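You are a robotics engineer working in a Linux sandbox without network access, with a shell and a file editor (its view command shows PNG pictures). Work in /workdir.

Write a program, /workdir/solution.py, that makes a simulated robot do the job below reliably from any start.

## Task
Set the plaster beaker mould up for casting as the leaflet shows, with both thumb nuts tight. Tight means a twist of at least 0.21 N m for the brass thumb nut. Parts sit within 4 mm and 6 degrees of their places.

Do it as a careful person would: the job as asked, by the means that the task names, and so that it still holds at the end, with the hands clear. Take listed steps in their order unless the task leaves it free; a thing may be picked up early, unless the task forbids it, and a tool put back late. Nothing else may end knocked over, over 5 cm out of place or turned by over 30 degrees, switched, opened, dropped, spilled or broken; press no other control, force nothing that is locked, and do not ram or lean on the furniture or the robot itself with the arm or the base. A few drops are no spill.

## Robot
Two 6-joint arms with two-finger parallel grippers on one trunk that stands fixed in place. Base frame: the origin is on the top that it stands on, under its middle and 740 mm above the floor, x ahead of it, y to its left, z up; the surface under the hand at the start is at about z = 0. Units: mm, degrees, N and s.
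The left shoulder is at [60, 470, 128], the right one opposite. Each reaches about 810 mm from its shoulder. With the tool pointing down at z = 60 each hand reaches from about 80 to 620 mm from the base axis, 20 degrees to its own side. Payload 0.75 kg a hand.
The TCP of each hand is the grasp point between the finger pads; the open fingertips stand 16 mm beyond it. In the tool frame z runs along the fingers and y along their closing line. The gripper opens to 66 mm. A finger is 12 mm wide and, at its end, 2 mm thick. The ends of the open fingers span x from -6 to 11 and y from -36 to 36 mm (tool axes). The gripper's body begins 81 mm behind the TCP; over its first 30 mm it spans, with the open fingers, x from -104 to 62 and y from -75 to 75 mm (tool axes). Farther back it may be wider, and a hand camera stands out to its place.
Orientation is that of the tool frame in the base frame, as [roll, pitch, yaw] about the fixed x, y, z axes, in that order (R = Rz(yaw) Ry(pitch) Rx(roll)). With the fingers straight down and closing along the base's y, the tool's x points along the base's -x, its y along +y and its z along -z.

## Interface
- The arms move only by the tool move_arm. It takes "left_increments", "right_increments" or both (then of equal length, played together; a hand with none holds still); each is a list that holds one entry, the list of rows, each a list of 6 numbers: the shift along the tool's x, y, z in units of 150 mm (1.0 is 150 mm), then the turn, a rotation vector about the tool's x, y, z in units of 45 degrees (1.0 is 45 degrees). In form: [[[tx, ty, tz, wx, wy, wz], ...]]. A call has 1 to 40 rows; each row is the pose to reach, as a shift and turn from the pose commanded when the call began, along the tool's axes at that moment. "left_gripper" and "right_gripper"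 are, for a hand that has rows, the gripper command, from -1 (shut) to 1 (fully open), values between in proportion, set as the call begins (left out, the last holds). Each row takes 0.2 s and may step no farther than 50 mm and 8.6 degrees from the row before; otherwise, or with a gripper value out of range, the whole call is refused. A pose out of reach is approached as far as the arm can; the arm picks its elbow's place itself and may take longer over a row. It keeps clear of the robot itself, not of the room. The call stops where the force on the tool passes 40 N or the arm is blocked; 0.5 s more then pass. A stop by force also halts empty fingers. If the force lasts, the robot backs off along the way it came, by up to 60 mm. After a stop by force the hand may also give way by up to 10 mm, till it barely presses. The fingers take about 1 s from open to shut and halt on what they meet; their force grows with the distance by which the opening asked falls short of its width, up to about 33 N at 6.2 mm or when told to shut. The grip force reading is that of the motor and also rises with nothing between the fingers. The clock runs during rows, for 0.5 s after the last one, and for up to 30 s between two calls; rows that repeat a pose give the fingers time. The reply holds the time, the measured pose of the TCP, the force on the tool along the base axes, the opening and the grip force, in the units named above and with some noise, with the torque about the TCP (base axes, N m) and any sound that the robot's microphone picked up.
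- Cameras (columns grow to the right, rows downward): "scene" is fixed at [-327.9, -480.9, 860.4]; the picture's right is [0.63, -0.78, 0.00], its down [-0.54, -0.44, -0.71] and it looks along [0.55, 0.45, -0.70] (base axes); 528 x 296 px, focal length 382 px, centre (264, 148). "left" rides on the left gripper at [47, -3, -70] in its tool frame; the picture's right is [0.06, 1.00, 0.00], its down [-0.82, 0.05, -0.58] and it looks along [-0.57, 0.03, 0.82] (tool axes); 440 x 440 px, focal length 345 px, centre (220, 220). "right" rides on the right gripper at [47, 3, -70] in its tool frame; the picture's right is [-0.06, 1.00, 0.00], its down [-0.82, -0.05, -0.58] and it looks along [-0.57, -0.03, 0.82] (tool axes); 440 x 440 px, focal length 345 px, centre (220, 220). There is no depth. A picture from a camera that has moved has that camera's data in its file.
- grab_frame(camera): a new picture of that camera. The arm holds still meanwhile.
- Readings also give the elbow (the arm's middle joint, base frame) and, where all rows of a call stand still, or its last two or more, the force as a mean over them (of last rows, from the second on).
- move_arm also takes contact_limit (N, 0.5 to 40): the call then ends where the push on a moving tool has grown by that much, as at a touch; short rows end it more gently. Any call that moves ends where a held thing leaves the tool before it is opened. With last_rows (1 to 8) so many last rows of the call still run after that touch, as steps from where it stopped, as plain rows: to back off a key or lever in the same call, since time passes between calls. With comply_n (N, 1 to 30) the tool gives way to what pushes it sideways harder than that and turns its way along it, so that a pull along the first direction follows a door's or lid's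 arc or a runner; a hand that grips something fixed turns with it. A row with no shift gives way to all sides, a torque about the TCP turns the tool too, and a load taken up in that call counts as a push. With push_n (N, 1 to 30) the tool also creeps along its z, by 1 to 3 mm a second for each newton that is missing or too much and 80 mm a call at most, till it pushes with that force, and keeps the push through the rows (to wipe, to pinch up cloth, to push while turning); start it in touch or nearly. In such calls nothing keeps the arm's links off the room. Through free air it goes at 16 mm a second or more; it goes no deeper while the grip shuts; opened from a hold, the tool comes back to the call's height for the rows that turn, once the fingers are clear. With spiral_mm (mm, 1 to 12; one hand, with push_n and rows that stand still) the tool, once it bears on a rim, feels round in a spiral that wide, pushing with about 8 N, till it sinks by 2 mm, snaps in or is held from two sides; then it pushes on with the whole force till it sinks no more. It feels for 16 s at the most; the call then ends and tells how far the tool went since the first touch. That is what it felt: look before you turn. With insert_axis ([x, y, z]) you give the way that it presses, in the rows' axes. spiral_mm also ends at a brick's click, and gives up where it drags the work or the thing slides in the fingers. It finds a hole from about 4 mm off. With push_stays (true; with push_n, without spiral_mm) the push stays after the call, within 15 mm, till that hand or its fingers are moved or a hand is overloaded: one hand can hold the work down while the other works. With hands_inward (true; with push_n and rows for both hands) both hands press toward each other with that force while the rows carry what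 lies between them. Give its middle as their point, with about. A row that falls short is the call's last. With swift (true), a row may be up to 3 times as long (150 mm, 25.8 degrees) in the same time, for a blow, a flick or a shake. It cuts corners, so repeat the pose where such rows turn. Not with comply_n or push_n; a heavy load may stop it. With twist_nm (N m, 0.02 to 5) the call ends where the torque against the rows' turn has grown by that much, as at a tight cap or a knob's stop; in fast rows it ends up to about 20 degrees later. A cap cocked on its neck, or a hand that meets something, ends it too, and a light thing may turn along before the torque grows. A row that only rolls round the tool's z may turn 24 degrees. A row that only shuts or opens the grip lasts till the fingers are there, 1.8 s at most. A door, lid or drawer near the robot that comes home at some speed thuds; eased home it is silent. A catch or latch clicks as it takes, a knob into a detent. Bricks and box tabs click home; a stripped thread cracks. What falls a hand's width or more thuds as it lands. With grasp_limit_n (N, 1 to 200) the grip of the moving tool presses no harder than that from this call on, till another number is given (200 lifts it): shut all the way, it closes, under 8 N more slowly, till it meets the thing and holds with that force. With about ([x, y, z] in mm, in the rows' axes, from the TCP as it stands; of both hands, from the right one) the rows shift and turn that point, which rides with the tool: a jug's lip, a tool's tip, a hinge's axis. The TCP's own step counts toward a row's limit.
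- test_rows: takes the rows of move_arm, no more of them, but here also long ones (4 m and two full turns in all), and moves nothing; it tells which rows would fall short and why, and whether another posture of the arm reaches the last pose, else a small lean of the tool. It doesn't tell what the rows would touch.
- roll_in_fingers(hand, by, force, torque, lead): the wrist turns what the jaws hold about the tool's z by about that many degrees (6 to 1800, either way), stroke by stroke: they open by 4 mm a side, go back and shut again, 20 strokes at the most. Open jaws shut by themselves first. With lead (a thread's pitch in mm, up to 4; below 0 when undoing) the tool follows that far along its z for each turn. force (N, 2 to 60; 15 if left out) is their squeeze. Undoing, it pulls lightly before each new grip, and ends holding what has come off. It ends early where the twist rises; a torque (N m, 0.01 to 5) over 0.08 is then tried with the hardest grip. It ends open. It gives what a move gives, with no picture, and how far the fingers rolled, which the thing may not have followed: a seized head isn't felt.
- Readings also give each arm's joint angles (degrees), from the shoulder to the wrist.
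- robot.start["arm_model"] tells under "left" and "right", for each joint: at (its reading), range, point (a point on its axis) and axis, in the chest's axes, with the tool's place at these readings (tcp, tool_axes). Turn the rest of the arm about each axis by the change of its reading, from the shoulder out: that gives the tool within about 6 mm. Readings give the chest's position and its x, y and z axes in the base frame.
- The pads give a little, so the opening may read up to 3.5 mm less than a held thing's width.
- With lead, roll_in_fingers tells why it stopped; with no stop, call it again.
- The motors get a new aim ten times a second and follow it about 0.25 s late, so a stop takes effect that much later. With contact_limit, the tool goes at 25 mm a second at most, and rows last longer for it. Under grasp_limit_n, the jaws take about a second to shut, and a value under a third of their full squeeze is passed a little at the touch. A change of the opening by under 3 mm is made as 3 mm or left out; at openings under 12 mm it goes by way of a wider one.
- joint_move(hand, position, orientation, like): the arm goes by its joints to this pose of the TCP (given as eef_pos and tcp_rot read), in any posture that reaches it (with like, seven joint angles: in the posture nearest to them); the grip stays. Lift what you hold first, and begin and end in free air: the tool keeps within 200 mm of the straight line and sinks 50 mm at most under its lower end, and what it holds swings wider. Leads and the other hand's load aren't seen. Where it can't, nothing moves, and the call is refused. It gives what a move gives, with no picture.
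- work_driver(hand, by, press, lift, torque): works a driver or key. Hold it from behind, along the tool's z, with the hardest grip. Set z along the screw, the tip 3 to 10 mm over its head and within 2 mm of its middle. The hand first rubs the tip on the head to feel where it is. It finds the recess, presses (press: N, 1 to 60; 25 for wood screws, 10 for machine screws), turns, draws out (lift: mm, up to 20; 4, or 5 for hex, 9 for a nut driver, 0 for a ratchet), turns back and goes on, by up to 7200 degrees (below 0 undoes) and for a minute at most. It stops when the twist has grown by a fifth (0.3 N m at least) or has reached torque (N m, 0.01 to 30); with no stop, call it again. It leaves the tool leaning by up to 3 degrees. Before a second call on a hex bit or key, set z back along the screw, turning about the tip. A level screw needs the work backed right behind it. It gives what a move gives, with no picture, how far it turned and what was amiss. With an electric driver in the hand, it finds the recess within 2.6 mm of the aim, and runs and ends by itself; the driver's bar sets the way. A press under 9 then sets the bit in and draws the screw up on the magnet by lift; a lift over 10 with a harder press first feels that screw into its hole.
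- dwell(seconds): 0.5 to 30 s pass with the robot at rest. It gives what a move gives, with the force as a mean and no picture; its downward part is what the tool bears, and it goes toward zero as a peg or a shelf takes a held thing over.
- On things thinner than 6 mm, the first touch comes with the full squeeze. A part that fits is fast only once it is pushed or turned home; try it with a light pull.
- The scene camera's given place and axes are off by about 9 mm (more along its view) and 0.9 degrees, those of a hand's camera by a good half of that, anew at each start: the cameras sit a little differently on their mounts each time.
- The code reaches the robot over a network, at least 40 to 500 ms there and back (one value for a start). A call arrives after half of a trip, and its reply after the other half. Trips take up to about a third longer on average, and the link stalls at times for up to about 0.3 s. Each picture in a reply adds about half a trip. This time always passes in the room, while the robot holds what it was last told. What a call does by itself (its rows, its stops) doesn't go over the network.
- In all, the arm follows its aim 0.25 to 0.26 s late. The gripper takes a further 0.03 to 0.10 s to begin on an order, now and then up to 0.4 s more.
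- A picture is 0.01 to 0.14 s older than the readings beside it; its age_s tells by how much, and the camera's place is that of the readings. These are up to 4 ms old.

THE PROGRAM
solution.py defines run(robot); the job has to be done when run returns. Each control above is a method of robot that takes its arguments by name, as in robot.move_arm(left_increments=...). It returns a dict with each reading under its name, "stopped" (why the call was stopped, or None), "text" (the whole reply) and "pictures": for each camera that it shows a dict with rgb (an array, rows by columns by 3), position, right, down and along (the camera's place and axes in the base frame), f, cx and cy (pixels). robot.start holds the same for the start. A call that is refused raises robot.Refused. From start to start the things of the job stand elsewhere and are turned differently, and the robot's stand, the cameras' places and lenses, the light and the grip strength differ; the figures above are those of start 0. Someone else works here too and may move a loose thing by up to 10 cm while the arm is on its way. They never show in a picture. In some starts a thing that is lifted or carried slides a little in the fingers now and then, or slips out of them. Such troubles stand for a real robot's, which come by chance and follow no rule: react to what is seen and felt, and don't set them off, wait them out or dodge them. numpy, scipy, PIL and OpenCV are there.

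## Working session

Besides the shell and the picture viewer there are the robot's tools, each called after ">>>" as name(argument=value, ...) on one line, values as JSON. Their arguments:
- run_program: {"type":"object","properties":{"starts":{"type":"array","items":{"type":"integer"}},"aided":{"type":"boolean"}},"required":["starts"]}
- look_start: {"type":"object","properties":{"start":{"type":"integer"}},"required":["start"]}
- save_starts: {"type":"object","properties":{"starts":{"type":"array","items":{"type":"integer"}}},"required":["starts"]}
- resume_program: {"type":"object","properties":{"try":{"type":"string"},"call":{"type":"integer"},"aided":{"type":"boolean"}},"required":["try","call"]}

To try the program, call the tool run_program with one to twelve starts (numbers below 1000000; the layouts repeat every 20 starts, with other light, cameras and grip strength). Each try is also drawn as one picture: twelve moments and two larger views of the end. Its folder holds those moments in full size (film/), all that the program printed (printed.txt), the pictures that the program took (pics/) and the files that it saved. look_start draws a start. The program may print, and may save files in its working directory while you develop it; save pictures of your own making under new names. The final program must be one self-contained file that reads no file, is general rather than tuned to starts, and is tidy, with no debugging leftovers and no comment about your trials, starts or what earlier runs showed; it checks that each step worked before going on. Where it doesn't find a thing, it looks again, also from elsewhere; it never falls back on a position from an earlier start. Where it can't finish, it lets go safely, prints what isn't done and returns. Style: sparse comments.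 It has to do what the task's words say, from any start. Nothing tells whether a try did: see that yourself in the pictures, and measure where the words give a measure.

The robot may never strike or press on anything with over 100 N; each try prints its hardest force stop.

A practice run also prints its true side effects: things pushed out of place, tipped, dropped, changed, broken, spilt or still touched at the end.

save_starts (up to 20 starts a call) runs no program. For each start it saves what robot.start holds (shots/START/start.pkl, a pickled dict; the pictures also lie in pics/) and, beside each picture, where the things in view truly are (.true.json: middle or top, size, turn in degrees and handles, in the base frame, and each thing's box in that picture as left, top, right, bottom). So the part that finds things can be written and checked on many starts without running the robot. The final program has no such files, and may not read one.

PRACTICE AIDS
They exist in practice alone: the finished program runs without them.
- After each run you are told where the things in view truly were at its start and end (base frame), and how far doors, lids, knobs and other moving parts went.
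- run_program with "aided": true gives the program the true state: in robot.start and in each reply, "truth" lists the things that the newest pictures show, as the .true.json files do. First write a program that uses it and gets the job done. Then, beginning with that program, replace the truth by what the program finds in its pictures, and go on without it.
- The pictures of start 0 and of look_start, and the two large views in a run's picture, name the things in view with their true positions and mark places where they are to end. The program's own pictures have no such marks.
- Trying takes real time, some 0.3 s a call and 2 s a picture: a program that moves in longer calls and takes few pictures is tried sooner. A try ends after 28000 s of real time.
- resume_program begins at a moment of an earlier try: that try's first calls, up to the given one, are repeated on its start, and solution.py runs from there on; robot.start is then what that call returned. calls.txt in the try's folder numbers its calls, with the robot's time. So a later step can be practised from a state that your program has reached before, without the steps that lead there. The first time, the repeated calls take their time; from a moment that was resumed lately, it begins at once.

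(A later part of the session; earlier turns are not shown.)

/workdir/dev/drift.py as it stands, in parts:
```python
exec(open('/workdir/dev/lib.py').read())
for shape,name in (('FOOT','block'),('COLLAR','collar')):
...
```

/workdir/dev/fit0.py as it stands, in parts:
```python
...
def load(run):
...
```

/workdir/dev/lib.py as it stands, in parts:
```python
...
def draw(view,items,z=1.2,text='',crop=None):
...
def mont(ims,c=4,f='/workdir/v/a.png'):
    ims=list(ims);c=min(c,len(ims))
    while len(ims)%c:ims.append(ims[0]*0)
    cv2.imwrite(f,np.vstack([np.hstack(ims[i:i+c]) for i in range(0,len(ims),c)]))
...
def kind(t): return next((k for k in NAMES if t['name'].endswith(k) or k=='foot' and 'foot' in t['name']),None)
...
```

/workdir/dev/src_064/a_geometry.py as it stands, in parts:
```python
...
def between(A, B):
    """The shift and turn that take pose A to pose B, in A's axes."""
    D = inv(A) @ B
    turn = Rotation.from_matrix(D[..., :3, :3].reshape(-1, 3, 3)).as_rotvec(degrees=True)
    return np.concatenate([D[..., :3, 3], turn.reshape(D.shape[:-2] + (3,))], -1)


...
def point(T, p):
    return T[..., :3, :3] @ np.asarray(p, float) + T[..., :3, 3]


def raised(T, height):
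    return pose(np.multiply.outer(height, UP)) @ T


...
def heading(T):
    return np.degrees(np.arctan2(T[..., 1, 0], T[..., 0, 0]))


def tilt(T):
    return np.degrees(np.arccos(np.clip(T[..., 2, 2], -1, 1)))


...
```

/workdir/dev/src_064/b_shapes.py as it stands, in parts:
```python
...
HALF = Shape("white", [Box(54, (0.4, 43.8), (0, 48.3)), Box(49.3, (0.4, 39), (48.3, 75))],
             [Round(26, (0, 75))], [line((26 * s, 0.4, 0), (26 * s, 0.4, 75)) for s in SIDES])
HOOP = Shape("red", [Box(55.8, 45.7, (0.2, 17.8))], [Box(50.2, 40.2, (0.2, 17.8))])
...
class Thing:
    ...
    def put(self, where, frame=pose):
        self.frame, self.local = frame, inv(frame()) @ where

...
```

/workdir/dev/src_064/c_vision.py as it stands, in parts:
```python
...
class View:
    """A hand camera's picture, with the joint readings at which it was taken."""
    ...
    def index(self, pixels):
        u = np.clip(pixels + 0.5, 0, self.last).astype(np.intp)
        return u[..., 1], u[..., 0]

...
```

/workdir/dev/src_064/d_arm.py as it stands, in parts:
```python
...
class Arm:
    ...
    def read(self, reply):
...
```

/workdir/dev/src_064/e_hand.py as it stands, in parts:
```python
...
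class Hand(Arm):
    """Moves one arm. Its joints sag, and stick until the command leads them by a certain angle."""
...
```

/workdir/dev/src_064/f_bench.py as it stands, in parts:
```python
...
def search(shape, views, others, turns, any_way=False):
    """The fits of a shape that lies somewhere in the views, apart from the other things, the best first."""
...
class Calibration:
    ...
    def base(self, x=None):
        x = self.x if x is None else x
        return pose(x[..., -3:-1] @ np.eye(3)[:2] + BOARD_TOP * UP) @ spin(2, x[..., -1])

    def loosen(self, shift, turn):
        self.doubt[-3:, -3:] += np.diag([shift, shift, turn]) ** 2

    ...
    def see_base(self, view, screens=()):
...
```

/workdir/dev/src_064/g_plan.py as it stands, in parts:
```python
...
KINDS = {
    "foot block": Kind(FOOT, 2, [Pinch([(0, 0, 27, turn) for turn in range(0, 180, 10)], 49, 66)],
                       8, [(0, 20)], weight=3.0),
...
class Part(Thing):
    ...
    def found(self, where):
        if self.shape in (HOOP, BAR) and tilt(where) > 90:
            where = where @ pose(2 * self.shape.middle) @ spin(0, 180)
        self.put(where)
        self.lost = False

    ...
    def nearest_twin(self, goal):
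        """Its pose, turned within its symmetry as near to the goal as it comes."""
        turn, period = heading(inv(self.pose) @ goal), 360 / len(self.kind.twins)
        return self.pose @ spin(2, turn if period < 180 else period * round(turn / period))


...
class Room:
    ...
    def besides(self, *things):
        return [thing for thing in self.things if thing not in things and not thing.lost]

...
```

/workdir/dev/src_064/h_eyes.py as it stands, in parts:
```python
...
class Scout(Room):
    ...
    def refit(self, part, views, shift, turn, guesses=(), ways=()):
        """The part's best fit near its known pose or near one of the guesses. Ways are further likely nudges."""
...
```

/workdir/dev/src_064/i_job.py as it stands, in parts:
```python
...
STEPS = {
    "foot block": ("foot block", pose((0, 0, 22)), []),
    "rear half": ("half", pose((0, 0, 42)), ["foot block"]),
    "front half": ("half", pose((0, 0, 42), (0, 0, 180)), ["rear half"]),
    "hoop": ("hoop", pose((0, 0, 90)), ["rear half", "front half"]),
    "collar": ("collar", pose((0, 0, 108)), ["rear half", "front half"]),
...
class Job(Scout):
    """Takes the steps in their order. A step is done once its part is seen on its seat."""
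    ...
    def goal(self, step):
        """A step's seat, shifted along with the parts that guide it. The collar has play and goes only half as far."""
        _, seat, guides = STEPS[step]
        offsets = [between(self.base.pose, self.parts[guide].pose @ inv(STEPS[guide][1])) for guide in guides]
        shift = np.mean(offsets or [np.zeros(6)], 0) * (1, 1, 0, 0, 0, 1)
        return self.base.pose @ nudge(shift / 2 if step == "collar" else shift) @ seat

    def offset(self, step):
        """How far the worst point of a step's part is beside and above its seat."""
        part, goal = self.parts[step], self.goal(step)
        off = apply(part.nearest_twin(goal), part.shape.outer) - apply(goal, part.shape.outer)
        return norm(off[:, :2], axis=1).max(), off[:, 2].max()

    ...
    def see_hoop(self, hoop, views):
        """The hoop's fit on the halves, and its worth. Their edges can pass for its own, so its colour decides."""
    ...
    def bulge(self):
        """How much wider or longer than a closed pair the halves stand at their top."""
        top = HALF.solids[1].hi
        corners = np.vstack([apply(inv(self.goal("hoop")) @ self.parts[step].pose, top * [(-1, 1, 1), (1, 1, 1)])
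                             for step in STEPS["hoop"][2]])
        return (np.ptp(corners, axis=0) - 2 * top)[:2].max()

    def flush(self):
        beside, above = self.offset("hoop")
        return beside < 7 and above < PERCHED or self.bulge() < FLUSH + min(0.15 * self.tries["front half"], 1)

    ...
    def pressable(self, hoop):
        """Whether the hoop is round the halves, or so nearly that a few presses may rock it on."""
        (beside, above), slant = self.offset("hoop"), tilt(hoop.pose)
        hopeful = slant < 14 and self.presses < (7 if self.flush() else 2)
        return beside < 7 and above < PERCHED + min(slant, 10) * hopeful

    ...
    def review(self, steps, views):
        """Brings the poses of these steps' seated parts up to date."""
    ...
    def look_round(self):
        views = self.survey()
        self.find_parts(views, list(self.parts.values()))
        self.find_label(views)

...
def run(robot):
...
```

View /workdir/v/a.png

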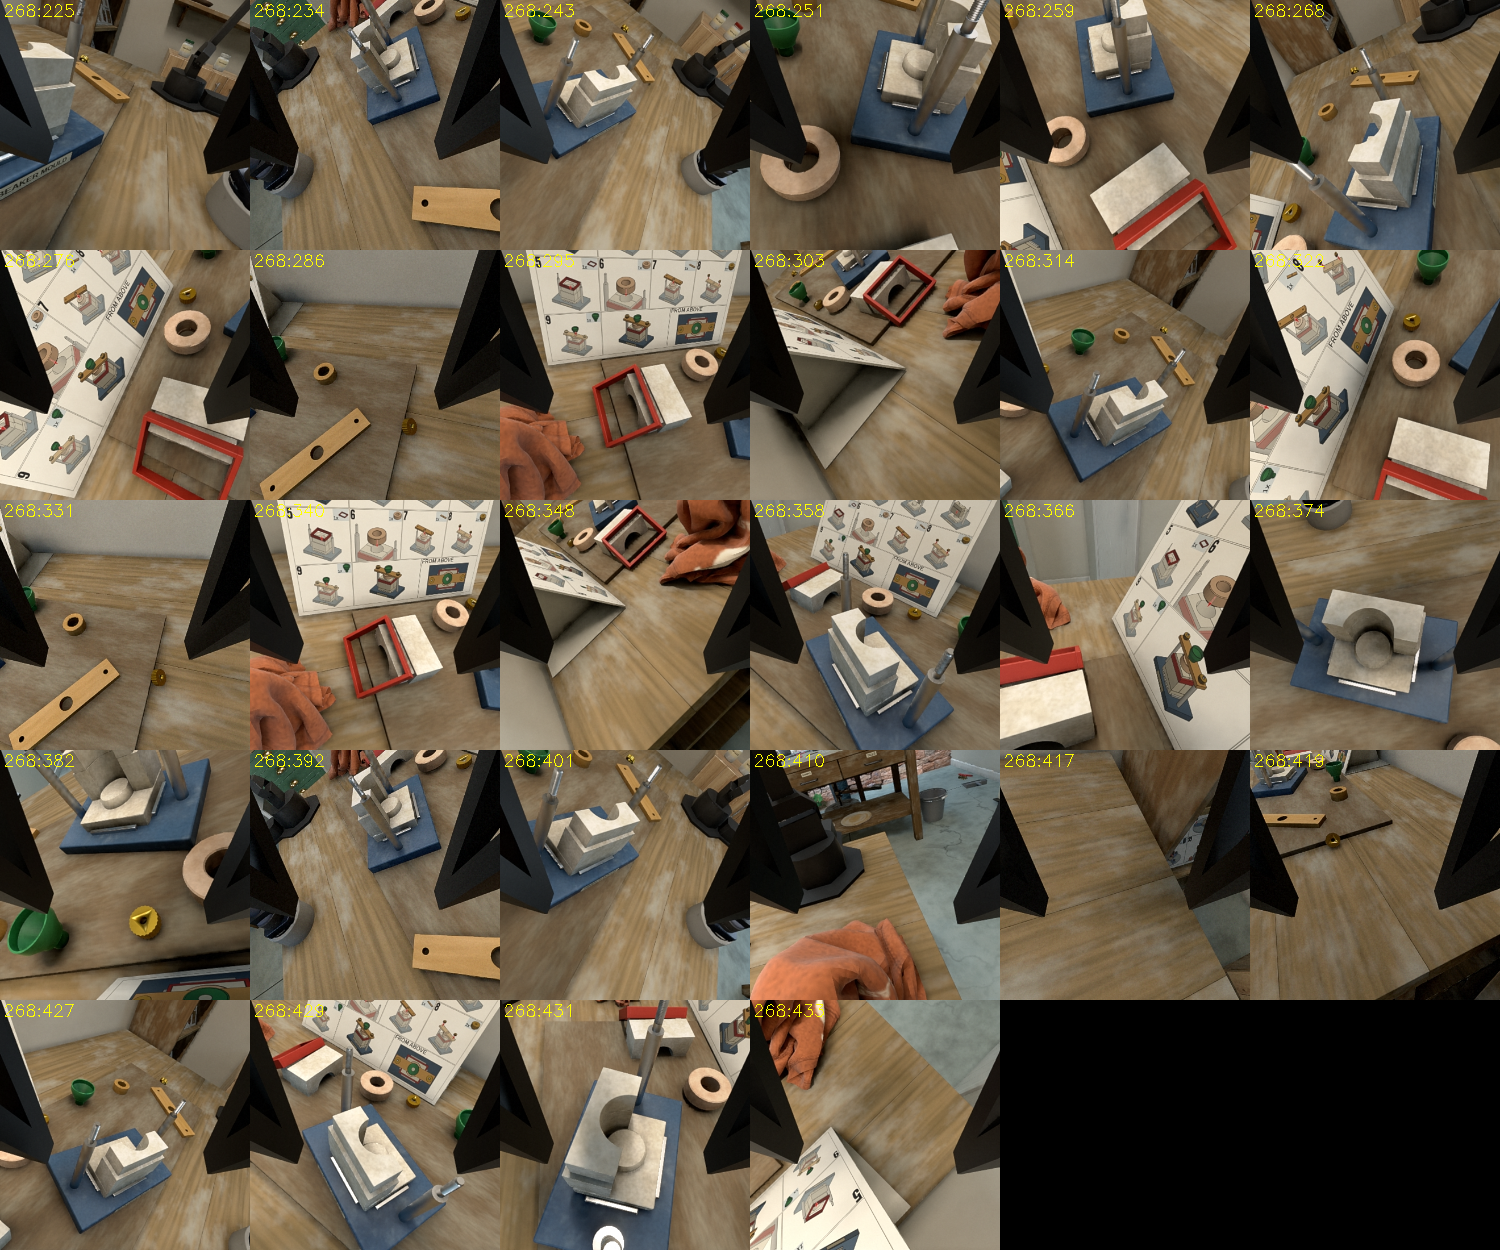

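```bash
cd /workdir; sed -n '/^def candidates/,$p' src/f_bench.py; sed -n '/^class Sighting/,$p' src/c_vision.py
```

```text
def candidates(shape, views, rest, turns, most, others=(), least=0.3):
    """The poses, as turns and shifts of the pose rest, at which the shape's colour shows best."""
    poses = spin(2, np.asarray(turns, float)) @ rest
    spots = np.rint(apply(poses, np.vstack([shape.inner, shape.around])) / (CELL, CELL, 8)).astype(int)
    signs = [1] * len(shape.inner) + [-0.5] * len(shape.around)
    rim = abs(spots[..., :2]).max()
    vacant = np.ones(AREA_CELLS[::-1], np.float32)
    for other in others:
        behind = [(-12, 210 * s, 0) for s in SIDES] + [(300, 210 * s, 0) for s in SIDES]
        outline = (apply(other.pose, behind if other.shape is LEAFLET else other.shape.inner)[:, :2] - AREA_LOW) / CELL
        cv2.fillConvexPoly(vacant, cv2.convexHull(np.int32(outline.round())), 0)
    layers = {z: np.pad(vacant * plan_view(views, shape.colour, 8 * z), rim, constant_values=0.25)
              for z in np.unique(spots[..., 2])}
    score = np.array([sum(sign * layers[z][rim + y:, rim + x:][:AREA_CELLS[1], :AREA_CELLS[0]]
                          for sign, (x, y, z) in zip(signs, spot)) for spot in spots]) / len(shape.inner)
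    found = []
    while len(found) < most and score.max() > least:
        k, y, x = np.unravel_index(score.argmax(), score.shape)
        found.append((score[k, y, x], pose((*(AREA_LOW + CELL * np.array([x, y])), 0)) @ poses[k]))
        score[np.arange(k - 4, k + 5) % len(poses), max(y - 4, 0):y + 5, max(x - 4, 0):x + 5] = 0
    return found


def best_views(shape, views, T, screens, most=3):
    def worth(view):
        near = norm(view.camera[:3, 3] - T[:3, 3])
        shown = view.free[view.index(view.pixels(apply(inv(view.camera) @ T, shape.inner)))].mean()
        return shown > 0.2 and shown * len(Fit(shape, [view], T, np.ones(6), screens).samples(2000)[0]) / near

    ranked = sorted(((worth(view), k) for k, view in enumerate(views)), reverse=True)[:most]
    return [views[k] for value, k in ranked if value > 0.3 * ranked[0][0]]


def hull(shape, views, others):
    """Over a grid of cubes, how far the views agree on the shape's colour where no other thing accounts for it."""
    cubes = np.float32(np.moveaxis(np.indices(CUBES), 0, -1) * CUBE + (*AREA_LOW, CUBE / 2))
    total, count = np.zeros((2, *CUBES), np.float32)
    for view in views:
        back, alike = np.float32(inv(view.camera)), view.colour(shape.colour)
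        for other in others:
            p, covered = apply(back @ other.pose, other.shape.outer), np.zeros(alike.shape, np.uint8)
            if (p[:, 2] > 30).sum() > 2:
                cv2.fillConvexPoly(covered, cv2.convexHull(np.int32(view.pixels(p[p[:, 2] > 30]))), 1)
            if other.shape is LEAFLET or (alike * covered).sum() > 0.3 * covered.sum():
                alike[covered > 0] = np.minimum(alike[covered > 0], 0.45)
        p = cubes @ back[:3, :3].T + back[:3, 3]
        at = view.index(view.pixels(p))
        shown = view.free[at] & (p[..., 2] > 30)
        total, count = total + shown * alike[at], count + shown
    score = total / (count + 0.7)
    for other in others:
        score[score > 0.2] *= other.shape.distance(apply(inv(other.pose), cubes[score > 0.2])) > -1
    return cubes, score


def tumbled(shape, views, others, most):
    """The poses, any way up and at any height, at which the shape's colour shows best."""
    random = np.random.default_rng(0)
    cubes, score = hull(shape, views, others)
    padded, inner = np.pad(score, 1), shape.inner - shape.middle

    def merit(T):
        at = np.clip(np.rint((apply(T, inner) - cubes[0, 0, 0]) / CUBE), -1, CUBES).astype(int) + 1
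        return padded[at[..., 0], at[..., 1], at[..., 2]].mean(-1)

    odds = np.float64(score.ravel()) ** 8 + 1e-12
    T = pose(cubes.reshape(-1, 3)[random.choice(len(odds), 6000, p=odds / odds.sum())],
             Rotation.from_quat(random.normal(size=(6000, 4))).as_rotvec(degrees=True))
    T = T @ pose(-random.choice(inner, len(T)))
    T = T[np.argsort(-merit(T))[:300]]
    for size in np.geomspace(1, 0.15, 14):
        spread = size * np.repeat([shape.size / 20, 16], 3) * (np.arange(12) > 0)[:, None]
        tries = T[:, None] @ nudge(random.normal(size=(len(T), 12, 6)) * spread)
        T = tries[np.arange(len(T)), merit(tries).argmax(1)]
    merits, T, found = merit(T), T @ pose(-shape.middle), []
    least = max(0.3, 0.75 * merits.max())
    while len(found) < most and merits.max() > least:
        found.append(T[merits.argmax()])
        merits[shape.distance(apply(inv(found[-1]) @ T, shape.outer)).max(1) < 2 + shape.size / 25] = 0
    return found


def possible(shape, T, others):
    """Whether a shape at that pose rests on the bench or on another thing, and is in none of them."""
    inner, outer = apply(T, shape.inner), apply(T, shape.creases[:, :3])
    borne = outer[:, 2].min() < BOARD_TOP + 16
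    for other in others:
        if (other.shape.distance(apply(inv(other.pose), inner)) < 0).mean() > 0.3:
            return False
        borne |= other.shape is not LEAFLET and other.shape.distance(apply(inv(other.pose), outer)).min() < 10
    return borne


def search(shape, views, others, turns, any_way=False):
    """The fits of a shape that lies somewhere in the views, apart from the other things, the best first."""
    found = candidates(shape, views, pose(BOARD_TOP * UP), turns, 6, others)
    guesses = [(T, seed) for score, T in found if score > 0.7 * found[0][0] for seed in range(2)]
    if any_way:
        rests = pose(turn=[(90, 0, 0), (180, 0, 0), (-90, 0, 0), (0, 90, 0), (0, -90, 0)])
        for rest in rests if len(turns) > 1 else rests[:2]:
            rest = raised(rest, BOARD_TOP - apply(rest, shape.outer)[:, 2].min())
            guesses += [(T, 0) for _, T in candidates(shape, views, rest, range(0, 360, 6), 3, others, 0.2)]
        guesses += [(T, 0) for T in tumbled(shape, views, others, 20)]
    doubt, fits = [5, 5, 4, 20, 20, 1] if shape is NUT else [5, 5, 4, 6, 6, 5], []
    for T, seed in guesses:
        chosen = best_views(shape, views, T, others)
        if chosen:
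            fits.append(Fit(shape, chosen, T, doubt, others).explore(seed=seed).adjust())
    if any_way:
        for fit in sorted(fits, key=lambda fit: -fit.quality)[:6]:
            fits.append(Fit(shape, [view for view, _, _ in fit.views], fit.pose, doubt, others).explore().adjust())
    fits = [fit for fit in fits if fit.count > shape.size and possible(shape, fit.pose, others)]
    return sorted(fits, key=lambda fit: -fit.quality)


class Calibration:
    """Both arms' errors and the base's place, kept together in one Kalman filter."""

    VIEW_DOUBT = np.diag([0.4, 0.4, 0.5, 0.12, 0.12, 0.1]) ** 2

    def __init__(self, arms):
        size = len(Arm.ERROR_SPREAD)
        self.slots = {arm.side: slice(size * k, size * k + size) for k, arm in enumerate(arms)}
        self.x = np.zeros(2 * size + 3)
        self.doubt = np.diag(np.square(2 * Arm.ERROR_SPREAD + [20, 20, 6]))
        for arm in arms:
            arm.errors = self.x[self.slots[arm.side]]

    def base(self, x=None):
        x = self.x if x is None else x
        return pose(x[..., -3:-1] @ np.eye(3)[:2] + BOARD_TOP * UP) @ spin(2, x[..., -1])

    def loosen(self, shift, turn):
        self.doubt[-3:, -3:] += np.diag([shift, shift, turn]) ** 2

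    @staticmethod
    def slope(model, x):
        T = model(x + 0.01 * np.eye(len(x) + 1, len(x), -1))
        return between(T[0], T[1:]).T / 0.01

    def update(self, model, seen, certainty, noise):
        noise = noise + inv(certainty / 3 + 1e-4 * np.eye(6))
        x = self.x
        for _ in range(4):
            J = self.slope(model, x)
            gain = self.doubt @ J.T @ inv(J @ self.doubt @ J.T + noise)
            x = self.x + gain @ (between(model(x), seen) + J @ (x - self.x))
        self.x[:] = x
        self.doubt = self.doubt - gain @ J @ self.doubt
        self.doubt = (self.doubt + self.doubt.T) / 2

    def see_fingers(self, views):
        arm, view = views[0].arm, copy(views[0])
        view.rgb, view.free = np.minimum(np.max([v.rgb for v in views], 0), 110), view.frame
        fits = [Fit(Fingers(view.width), [view], arm.tool(view.joints), [6, 6, 6, 0.5, 0.5, 0.5])
                .explore(9, 400, seed).adjust() for seed in range(4)]
        fit = max(fits, key=lambda f: f.support)
        if fit.support < 0.6:
            raise Trouble(f"the {arm.side} camera doesn't show its fingers")
        self.update(lambda x: inv(arm.mount(x[..., self.slots[arm.side]])), inv(view.camera) @ fit.pose,
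                    fit.certainty, np.diag([0.1, 0.1, 0.1, 0.3, 0.3, 0.3]) ** 2)
        arm.balance = GROUND / np.median(np.vstack([v.rgb[v.free] for v in views]), 0)

    def see_base(self, view, screens=()):
        def model(x):
            return inv(view.arm.camera(view.joints, x[..., self.slots[view.arm.side]])) @ self.base(x)

        def best_fit():
            J = self.slope(model, self.x)
            doubt = 2 * (J @ self.doubt @ J.T + self.VIEW_DOUBT)
            rounds, tries, seeds = (10, 400, 4) if np.trace(doubt) > 30 else (4, 150, 1)
            return max((Fit(BASE, [view], self.base(), doubt, screens).explore(rounds, tries, seed).adjust()
                        for seed in range(seeds)), key=lambda fit: fit.support)

        fit, before = best_fit(), self.doubt.copy()
        if fit.count > 150 and (fit.support < 0.6 or fit.x @ inv(fit.doubt) @ fit.x > 9):
            self.loosen(8, 4)
            moved = best_fit()
            fit, self.doubt = (moved, self.doubt) if moved.support > max(0.6, fit.support - 0.02) else (fit, before)
        if fit.support < 0.5 or fit.count < 60:
            return None
        self.update(model, inv(view.camera) @ fit.pose, fit.certainty, self.VIEW_DOUBT)
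        return fit


class Sighting:
    """A shape's edges matched in one view."""

    def __init__(self, view, shape, T, reach, screens=()):
        self.view, self.reach = view, reach
        edges = view.visible(shape, T, screens)
        self.points, self.count = edges[:, :3], len(edges)
        self.place, self.across, self.weight = \
            view.match(edges, T, reach) if len(edges) else (np.zeros((0, 2)), np.zeros((0, 2)), np.zeros(0))

    def misses(self, T):
        p = apply(T, self.points)
        scale = np.maximum(1, 170 / np.maximum(p[:, 2], 20))
        return ((self.view.pixels(p) - self.place) * self.across).sum(1), p, scale

    def support(self, T):
        miss, _, scale = self.misses(T)
        return float((self.weight * (abs(miss) < scale)).sum())

    def equations(self, T):
        """Normal equations for a nudge of T."""
        miss, p, scale = self.misses(T)
        slope = np.c_[self.across, -(self.across * p[:, :2]).sum(1) / p[:, 2]] * (self.view.focal / p[:, 2:])
        slope = slope @ T[:3, :3]
        J = np.hstack([slope, np.radians(np.cross(self.points, slope))])
        w = self.weight / (1 + (miss / np.maximum(0.45 * self.reach, 0.8 * scale)) ** 2) ** 2 / scale ** 2
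        return J.T @ (J * w[:, None]), J.T @ (w * miss)


class Fit:
    """The pose, near a guess with the given covariance, at which a shape's edges lie best on those in the views.

    Screens are things that may hide it.
    """

    def __init__(self, shape, views, guess, doubt, screens=()):
        self.shape, self.guess, self.x = shape, guess, np.zeros(6)
        self.doubt = np.diag(np.square(doubt, dtype=float)) if np.ndim(doubt) == 1 else doubt
        self.views = [(view, back, [(s.shape, back @ s.pose) for s in screens])
                      for view, back in ((view, inv(view.camera)) for view in views)]

    @property
    def pose(self):
        return self.guess @ nudge(self.x)

    @property
    def quality(self):
        alike = np.mean([view.likeness(self.shape, back @ self.pose) for view, back, _ in self.views])
        return self.support * min(1, 0.4 + 1.5 * alike)

    @property
    def evidence(self):
        """Grows with the length of the edges that the fit accounts for."""
        return (self.quality - 0.35) * sum(map(len, self.samples(2000)))

    def samples(self, most):
        return [view.visible(self.shape, back @ self.pose, screens, most) for view, back, screens in self.views]

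    def explore(self, rounds=7, tries=240, seed=0):
        random = np.random.default_rng(seed)
        cover, stiffness = self.doubt, inv(self.doubt)
        for k, blur in enumerate(np.geomspace(7, 1.5, rounds)):
            if k % 4 == 0:
                samples = self.samples(110)
            x = np.vstack([self.x, random.multivariate_normal(self.x, cover, tries, method="cholesky")])
            poses, merit = self.guess @ nudge(x), -0.004 * (x @ stiffness * x).sum(1)
            for (view, back, _), edges in zip(self.views, samples):
                if len(edges):
                    T, share = back @ poses, len(edges) / sum(map(len, samples))
                    merit += share * (view.closeness(edges, T, blur) + 0.5 * view.likeness(self.shape, T))
            elite = x[np.argsort(-merit)[:tries // 12]]
            self.x, self.merit, cover = elite[0], merit.max(), 0.8 * np.cov(elite.T) + 0.08 * cover
        return self

    def adjust(self, reaches=(4, 3, 2, 2)):
        stiffness = PIXEL_DOUBT ** 2 * inv(self.doubt)
        for reach in reaches:
            seen = [(Sighting(view, self.shape, back @ self.pose, reach, screens), back)
                    for view, back, screens in self.views]
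            for _ in range(3):
                H, g = map(sum, zip(*[sighting.equations(back @ self.pose) for sighting, back in seen]))
                self.x = self.x - np.linalg.solve(H + stiffness, g + stiffness @ self.x)
        self.certainty = H / PIXEL_DOUBT ** 2
        self.count = sum(sighting.count for sighting, _ in seen)
        self.support = sum(sighting.support(back @ self.pose) for sighting, back in seen) / (self.count + 5)
        return self
```

>>> save_starts(starts=[268])

```text
shots/268: start.pkl, pics/000_scene.true.json, pics/000_right.true.json, pics/000_left.true.json
```

```bash
cd /workdir && sed -n '1,/^class Sighting/p' src/c_vision.py | sed -n '/^class View/,$p'; sed -n '1,/^def candidates/p' src/f_bench.py; ls -d runs/*/pics | sed 's/_start.*//' | uniq -c | tr '\n' ' '
```

```text
class View:
    """A hand camera's picture, with the joint readings at which it was taken."""

    def __init__(self, arm, picture):
        self.arm, self.width = arm, arm.width
        self.joints = arm.inverse(camera_pose(picture) @ inv(arm.given_mount))
        self.rgb = np.asarray(picture["rgb"], np.float32)
        self.focal, self.centre = picture["f"], np.array([picture["cx"], picture["cy"]]) - 0.5
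        self.last = np.array(self.rgb.shape[1::-1]) - 1

    @property
    def camera(self):
        return self.arm.camera(self.joints)

    def pixels(self, p):
        return p[..., :2] / np.maximum(p[..., 2:], 1) * self.focal + self.centre

    def index(self, pixels):
        u = np.clip(pixels + 0.5, 0, self.last).astype(np.intp)
        return u[..., 1], u[..., 0]

    @cached_property
    def frame(self):
        return np.pad(np.ones(self.last[::-1] - 5, bool), 3)

    @cached_property
    def free(self):
        """Pixels that the fingers don't cover."""
        covered = np.zeros(self.frame.shape, np.uint8)
        finger = np.vstack([np.reshape(FINGER_LINES, (-1, 3)), [(-22, 4, -42), (-22, 24, -42), (25, 21, -40)]])
        carriage = np.array(list(product((-22, 24), (10, 45), [-42])))
        for side, corners in product(SIDES, (finger, carriage)):
            p = apply(inv(self.arm.mount()), (corners + (0, self.width / 2, 0)) * (1, side, 1))
            cv2.fillConvexPoly(covered, cv2.convexHull(self.pixels(p).round().astype(np.int32)), 1)
        return self.frame & (cv2.dilate(covered, np.ones((11, 11))) == 0)

    @cached_property
    def chamfer(self):
        """For each direction, the distance to the nearest edge that runs that way."""
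        level = cv2.GaussianBlur(np.log(self.rgb + 20), (0, 0), 0.9)
        gx, gy = cv2.Sobel(level, -1, 1, 0) / 8, cv2.Sobel(level, -1, 0, 1) / 8
        best = (gx * gx + gy * gy).argmax(2)[..., None]
        gx, gy = np.take_along_axis(gx, best, 2)[..., 0], np.take_along_axis(gy, best, 2)[..., 0]
        edge = (cv2.Canny(np.int16(gx * 2000), np.int16(gy * 2000), 50, 110, L2gradient=True) > 0) & self.free
        way = np.arctan2(gx, -gy) / np.pi * DIRECTIONS
        maps = []
        for k in range(DIRECTIONS):
            alike = abs((way - k + DIRECTIONS / 2) % DIRECTIONS - DIRECTIONS / 2) < 1
            maps.append(cv2.distanceTransform(np.uint8(~(edge & alike)), cv2.DIST_L2, 3))
        return np.uint8(np.minimum(maps, 60) * 4)

    @cached_property
    def colours(self):
        """For each material, how much each pixel looks like it."""
        r, g, b = np.moveaxis(np.log(cv2.GaussianBlur(self.rgb, (0, 0), 1) * self.arm.balance + 6), 2, 0)
        red, blue, light = r - g, b - g, g - np.log(GROUND[1])
        pale, glare = ramp(light, 0.2, 0.5) * ramp(red + 0.55 * blue, -0.07, -0.03), ramp(self.rgb[..., 0], 235, 252)
        rosy = ramp(light, -0.6, 0.45) * ramp(red + 0.55 * blue, -0.01, 0.02)
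        shares = {
            "blue": ramp(blue - red, 0.15, 0.35) * ramp(blue, 0.03, 0.15),
            "white": ramp(abs(red + 0.04), 0.12, 0.08) * ramp(abs(blue + 0.08), 0.2, 0.12) * ramp(light, -1.2, 0.45),
            "pink": np.maximum(ramp(abs(red - 0.14), 0.12, 0.08), 0.7 * glare) * np.maximum(rosy, pale),
            "wood": ramp(abs(red - 0.26), 0.115, 0.08) * ramp(abs(blue + 0.52), 0.28, 0.2),
            "brass": ramp(abs(red - 0.2), 0.35, 0.22) * ramp(blue - 0.5 * light, -0.62, -0.82),
            "red": ramp(red, 0.4, 0.6) * ramp(red + blue, 0.3, 0.48),
            "green": ramp(red, -0.2, -0.4) * ramp(blue, -0.1, -0.25),
        }
        return {name: np.uint8(255 * share) for name, share in shares.items()}

    def colour(self, name, at=...):
        return self.colours[name][at] / np.float32(255)

    def likeness(self, shape, T):
        if shape.colour is None:
            return 0.0
        at = self.index(self.pixels(apply(T, shape.inner)))
        return np.where(self.free[at], self.colour(shape.colour, at), 0.6).mean(-1)

    def overlap(self, shape, poses, screens):
        """For each pose, how well what shows of the shape coincides with its colour round there (0 to 1)."""
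        corners = np.clip(self.pixels(apply(poses, shape.outer)).reshape(-1, 2), 0, self.last)
        pixels = np.random.default_rng(0).uniform(corners.min(0) - 8, corners.max(0) + 8, (3000, 2))
        pixels = pixels[self.free[self.index(pixels)]]
        rays = unit(np.c_[pixels - self.centre, np.full(len(pixels), self.focal)])

        def depth(body, T):
            return body.depth(inv(T)[:3, 3], rays @ T[:3, :3])

        limit = np.min([depth(*screen) for screen in screens], 0)
        shown, alike = np.array([depth(shape, T) < limit for T in poses]), self.colour(shape.colour, self.index(pixels))
        return shown @ alike / (np.maximum(shown, alike).sum(1) + 1)

    def visible(self, shape, T, screens=(), most=260):
        """Edge samples of a shape at pose T that show; screens may hide them. All poses are in the camera's frame."""
        edges = shape.edges(inv(T)[:3, 3])
        p = apply(T, edges[:, :3])
        shown = (self.frame if isinstance(shape, Fingers) else self.free)[self.index(self.pixels(p))] & (p[:, 2] > 20)
        for other, where in screens:
            back = inv(where)
            shown[shown] = ~other.hides(apply(back, p[shown]), back[:3, 3], -0.7)
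        edges = edges[shown]
        return edges[np.linspace(0, len(edges) - 1, min(most, len(edges))).astype(int)]

    def closeness(self, edges, T, blur):
        """How near the picture's edges lie to the samples (0 to 1), for many poses T."""
        R = np.swapaxes(T[:, :3, :3], 1, 2).astype(np.float32)
        p, d = np.float32(edges[:, :3]) @ R + np.float32(T[:, None, :3, 3]), np.float32(edges[:, 3:]) @ R
        way = np.arctan2(d[..., 1] * p[..., 2] - p[..., 1] * d[..., 2], d[..., 0] * p[..., 2] - p[..., 0] * d[..., 2])
        at = self.index(self.pixels(p))
        gap = self.chamfer[(np.rint(way * (DIRECTIONS / np.pi)).astype(np.intp) % DIRECTIONS, *at)]
        worth = 1 / (1 + (np.arange(256, dtype=np.float32) / 4 / blur) ** 2)
        return np.where(self.free[at], worth[gap], 0.3).mean(1)

    def match(self, edges, T, reach):
        """For each sample, the picture's edge across it: place, normal and weight."""
        u = self.pixels(apply(T, edges[:, :3]))
        along = unit(self.pixels(apply(T, edges[:, :3] + 0.5 * edges[:, 3:])) - u)
        across = along[:, ::-1] * (-1, 1)
        s = np.arange(-reach - 1, reach + 1.1, 0.5)
        grid = u[:, None, None] + s[:, None, None] * across[:, None, None] \
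            + np.arange(-2, 3)[:, None] * along[:, None, None]
        grid = np.float32(grid).reshape(len(u), -1, 2)
        strip = cv2.remap(self.rgb, grid, None, cv2.INTER_CUBIC, borderMode=cv2.BORDER_REPLICATE)
        strip = strip.reshape(len(u), len(s), 5, 3).mean(2)
        slope = norm(strip[:, 2:] - strip[:, :-2], axis=2) / (strip.mean((1, 2))[:, None] + 30)
        a, b, c, s = slope[:, :-2], slope[:, 1:-1], slope[:, 2:], s[2:-2]
        merit = ((b >= c) & (b > a)) * 0.6 * np.tanh(b / 0.6) * np.exp(-1.2 * (s / reach) ** 2)
        at = np.arange(len(u)), merit.argmax(1)
        found = s[at[1]] + 0.5 * np.clip(0.5 * (a - c)[at] / ((a - 2 * b + c)[at] - 1e-9), -0.5, 0.5)
        return u + found[:, None] * across, across, ramp(merit[at], 0.025, 0.1)


class Sighting:
# ---------------------------------------------------------------- finding things

CELL, CUBE = 5.0, 6.0
AREA_LOW, AREA_CELLS, CUBES = np.array([-20.0, -620.0]), (130, 250), (108, 208, 36)


def plan_view(views, colour, height):
    """Over a grid at that height, how far the views agree on the colour."""
    total, count = np.zeros((2, *AREA_CELLS[::-1]), np.float32)
    grid = np.array([[CELL, 0, AREA_LOW[0]], [0, CELL, AREA_LOW[1]], [0, 0, height], [0, 0, 1]])
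    cells = np.indices(total.shape)
    for view in views:
        lens = np.array([[view.focal, 0, view.centre[0], 0], [0, view.focal, view.centre[1], 0], [0, 0, 1, 0]])
        H = lens @ inv(view.camera) @ grid
        shown, alike = (cv2.warpPerspective(np.float32(image), H, AREA_CELLS, flags=cv2.WARP_INVERSE_MAP)
                        for image in (view.free, view.colour(colour)))
        shown *= H[2, 0] * cells[1] + H[2, 1] * cells[0] + H[2, 2] > 20
        total, count = total + shown * alike, count + shown
    return (total + 0.1) / (count + 0.4)


def candidates(shape, views, rest, turns, most, others=(), least=0.3):
     10 runs/038       2 runs/039       1 runs/040      10 runs/041       1 runs/042       1 runs/043       1 runs/044      10 runs/045       1 runs/048       1 runs/049      10 runs/050      10 runs/052       2 runs/058      10 runs/059      10 runs/060       1 runs/062       1 runs/063      10 runs/064 
```

```bash
cd /workdir && cat >> dev/lib.py <<'E'
def rawjob(run):
    "Job rebuilt from the survey pictures of a final-build run (needs save_starts); J.view(n,width)"
    class R:start=pickle.load(open(f"/workdir/shots/{run.split('start')[1]}/start.pkl",'rb'));Refused=KeyError
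    H=[Hand(R,s) for s in('left','right')];H[0].other,H[1].other=H[::-1];J=Job(H)
    C=[int(l.split()[0]) for l in open(f'/workdir/runs/{run}/calls.txt') if 'grab' in l]
    F=sorted([f for f in glob.glob(f'/workdir/runs/{run}/pics/*.png') if not os.path.basename(f).startswith('000')],key=lambda f:int(os.path.basename(f).split('_')[0]))
    def view(n,width=66):
        f=F[C.index(n)];h=H['right' in os.path.basename(f)];h.width=width;v=View(h,dict(json.load(open(f[:-3]+'json')),rgb=cv2.imread(f)[...,::-1]));v.n=n;h.joints=v.joints;return v
    it=iter(C)
    for h in H:h.look=lambda:view(next(it));h.swing=h.take_aim=lambda *a,**k:0
    J.travel=lambda *a,**k:0;J.look_round();del J.travel;J.view,J.calls=view,C;return J
E
cat > /tmp/b.py <<'E'
exec(open('/workdir/dev/lib.py').read())
J=rawjob('064_start268');print(J.base.middle,heading(J.base.pose));print([c for c in J.calls if c<140])
pickle.dump((J.calibration.x,J.calibration.doubt,[h.balance for h in J.hands]),open('/tmp/c268.pkl','wb'))
for k in list(STEPS)[:3]:J.parts[k].put(J.goal(k),J.base.frame)
hoop=J.parts['hoop'];hoop.put(raised(J.goal('hoop'),27));hoop.lost=True
V=[J.view(167),J.view(169)]
for v in V:J.calibration.loosen(.4,.2);J.calibration.see_base(v,J.besides(J.base)+[hoop])
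pre=[J.view(c) for c in J.calls if 128<c<138];J.review(['rear half','front half'],pre);print('bulge',J.bulge())
fit,w=J.see_hoop(hoop,V);hoop.put(fit.pose);hoop.lost=False
print(w,fit.quality,J.offset('hoop'),between(J.goal('hoop'),hoop.nearest_twin(J.goal('hoop'))),tilt(hoop.pose));J.review(['rear half','front half'],V);print(J.bulge(),J.flush(),J.pressable(hoop))
I=[draw(v,[(HOOP,inv(v.camera)@hoop.pose,[(HALF,inv(v.camera)@J.parts[k].pose) for k in('rear half','front half')])],1.1) for v in V]
halves=[J.parts[k] for k in('rear half','front half')];P=hoop.pose
for n in (180,184):
    v=J.view(n,5);hoop.put(raised(P,26));f=J.refit(hoop,[v],3,4);print('hoop',f.quality,f.x);hoop.put(f.pose)
    for h in halves:
        o=h.pose
        for z in (0,26):
            h.put(raised(o,z));f=J.refit(h,[v],2,2);print(n,z,round(f.quality,2),f.count,f.x)
        h.put(o)
    I.append(draw(v,[(HALF,inv(v.camera)@h.pose,[(HOOP,inv(v.camera)@hoop.pose)]) for h in halves],1.1))
mont(I,2)
E
python3 /tmp/b.py
```

```text
[319.48  52.98 100.6 ] -111.58575429002887
[6, 8, 10, 12, 14, 17, 19, 21, 23, 25, 28, 30, 32, 34, 39, 41, 43, 45, 48, 50, 56, 58, 69, 74, 76, 78, 84, 86, 99, 104, 106, 108, 114, 116, 129, 135, 138]
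review rear half 0.72 304 [-0.4  0.3 -0.1 -0.1 -0.6 -1.2]
review front half 0.66 432 [ 0.  -0.3  0.2  0.3  0.7 -1.1]
bulge 0.2500142325207264
0.9213085288093203 0.8761904761904762 (np.float64(7.570028644204388), np.float64(40.14041237652711)) [ -0.52   0.15  22.67 -15.37  -6.13  -0.54] 16.54951545595023
review rear half 0.93 290 [-0.2 -0.1  0.6  0.2 -0.2 -0. ]
review front half 0.87 493 [-0.5  0.5  0.9  0.1  0.2  0.2]
0.9806333536240288 True False
hoop 0.9431818181818182 [ 1.54  0.45  0.69  0.34 -0.24 -0.17]
180 0 0.8 56 [-0.57  0.17  0.01 -0.48 -1.3   0.65]
180 26 0.86 81 [-0.63 -2.72 -0.65 -0.48 -0.94  0.65]
180 0 0.78 136 [ 1.42  1.93 -0.06 -0.03 -0.54 -0.09]
180 26 0.63 64 [ 0.44  1.51 -0.93  0.74  1.18  1.45]
hoop 0.9438202247191011 [ 1.26  0.44  1.05  0.42  0.3  -0.04]
184 0 0.8 73 [-1.1   0.01 -0.72  3.21 -0.09 -0.28]
184 26 0.86 74 [-0.83 -4.29 -1.18  1.43 -0.08 -0.49]
184 0 0.89 104 [ 0.86  2.88 -0.54 -0.53 -0.15  0.3 ]
184 26 0.69 60 [ 0.18  2.48 -0.85 -0.04  1.64  1.86]
```

View /workdir/v/a.png

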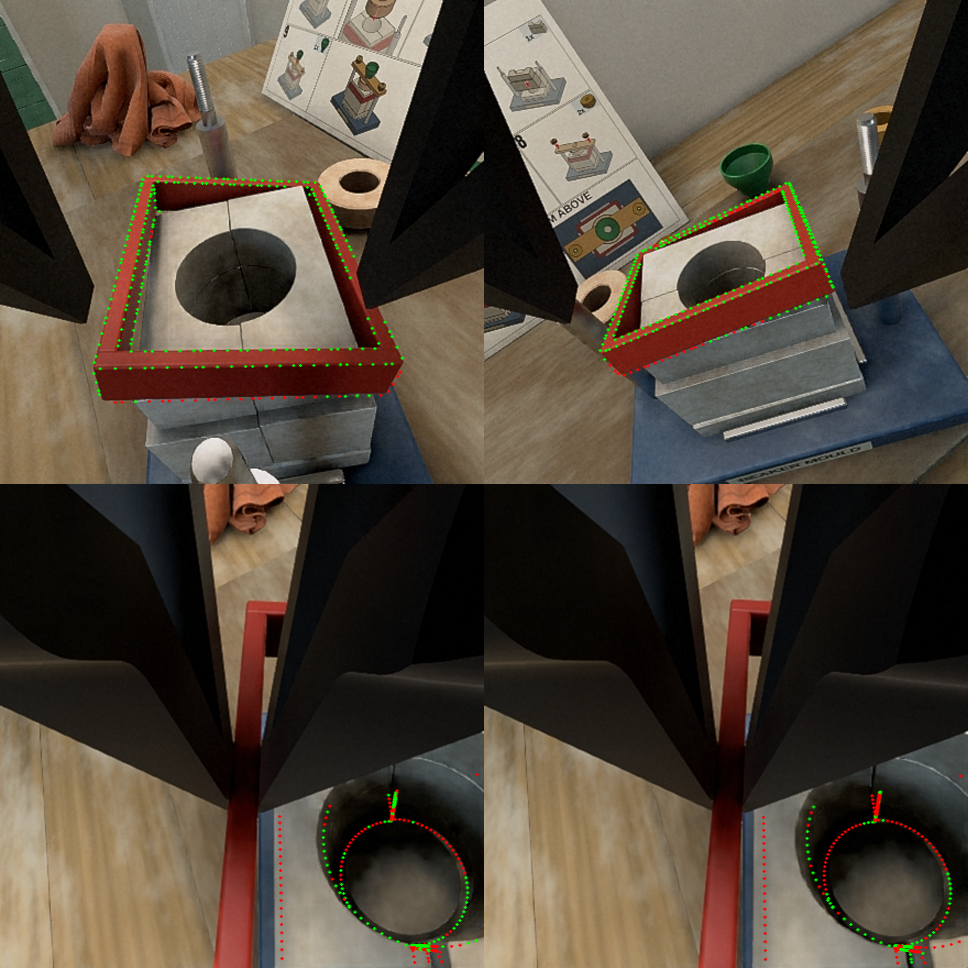

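```bash
cd /workdir && cat > /tmp/c.py <<'E'
exec(open('/workdir/dev/lib.py').read())
J=rawjob('064_start268')
for k in list(STEPS)[:3]:J.parts[k].put(J.goal(k),J.base.frame)
hoop,rear,front,foot=[J.parts[k] for k in('hoop','rear half','front half','foot block')];hoop.lost=True
def VV(*n):return [J.view(k) for k in n]
def show(F,t):print(t,[(point(f.pose,f.shape.middle).round().astype(int).tolist(),round(tilt(f.pose)),round(f.quality,2),len(f.views)) for f in F[:5]],flush=True)
V=VV(197,199)
for v in V:J.calibration.loosen(1,.5);J.calibration.see_base(v,J.besides(J.base))
F=search(HOOP,VV(205,207,209),J.besides(),hoop.kind.turns,True);show(F,'hoop');hoop.found(F[0].pose)
for p in (front,rear,foot):f=J.refit(p,V,1,.7);print(p.name,round(f.quality,2),f.x)
for n in (211,214):
  for p in (front,rear,foot):f=J.refit(p,VV(n),2,3);print(n,p.name,round(f.quality,2),f.x)
rear.lost=True
I=[]
for ns in [(216,219),(221,223,225),(205,207,209),(295,303,276),(216,219,221,223,225,228,230,232,234,237,239,241,243)]:
    F=search(HALF,VV(*ns),J.besides(),rear.kind.turns,True);show(F,ns)
    if F and len(ns)==3:I+=[draw(v,[(HALF,b@F[0].pose,s)],.75) for v,b,s in F[0].views]
mont(I,3)
E
python3 /tmp/c.py
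```

```text
hoop [([418, 337, 35], 143, 0.94, 3), ([418, 337, 35], 143, 0.93, 3), ([418, 337, 35], 143, 0.93, 3), ([418, 337, 35], 37, 0.93, 3), ([418, 337, 35], 144, 0.93, 3)]
half 0.88 [ 1.18  2.64  0.26  0.17  0.15 -1.26]
half 0.21 [-0.3   0.44  0.32  1.4   0.04 -0.01]
foot block 0.71 [-0.18 -0.48 -0.37  0.03  0.04 -0.38]
211 half 0.89 [ 1.47  2.68 -0.31  0.55 -0.34 -1.54]
211 half 0.48 [-1.4  -3.61  0.82  2.46 -5.85 -0.28]
211 foot block 0.76 [-0.66 -1.84  1.86  0.2  -4.13 -1.61]
214 half 0.9 [ 1.41  2.72  0.22 -0.04 -0.23 -1.68]
214 half 0.24 [-2.25  1.38  1.56  0.49  0.5  -0.59]
214 foot block 0.79 [-0.91 -0.59  0.21 -0.11 -1.19  0.21]
(216, 219) [([217, 17, 49], 157, 0.41, 1), ([183, 43, 68], 86, 0.41, 1), ([193, 38, 39], 72, 0.39, 1), ([175, 13, 26], 91, 0.38, 1), ([177, 40, 73], 98, 0.38, 1)]
(221, 223, 225) [([207, -597, 37], 170, 0.23, 1), ([203, -597, 54], 7, 0.21, 1), ([284, -596, 54], 6, 0.21, 1), ([284, -596, 54], 6, 0.21, 1), ([204, -597, 53], 8, 0.2, 1)]
(205, 207, 209) [([419, 280, 34], 90, 0.93, 3), ([419, 280, 34], 90, 0.93, 3), ([419, 253, 34], 90, 0.72, 3), ([419, 253, 34], 90, 0.72, 3), ([420, 253, 34], 90, 0.71, 2)]
(295, 303, 276) [([416, 259, 42], 28, 0.43, 3), ([421, 261, 41], 150, 0.43, 3), ([419, 270, 46], 121, 0.42, 3), ([418, 269, 45], 121, 0.4, 3), ([422, 273, 62], 110, 0.4, 3)]
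(216, 219, 221, 223, 225, 228, 230, 232, 234, 237, 239, 241, 243) [([589, 529, 12], 92, 0.71, 1), ([597, 516, 16], 88, 0.59, 1), ([569, 607, 53], 5, 0.38, 1), ([569, 607, 53], 5, 0.38, 1), ([568, 583, 22], 103, 0.36, 1)]
```

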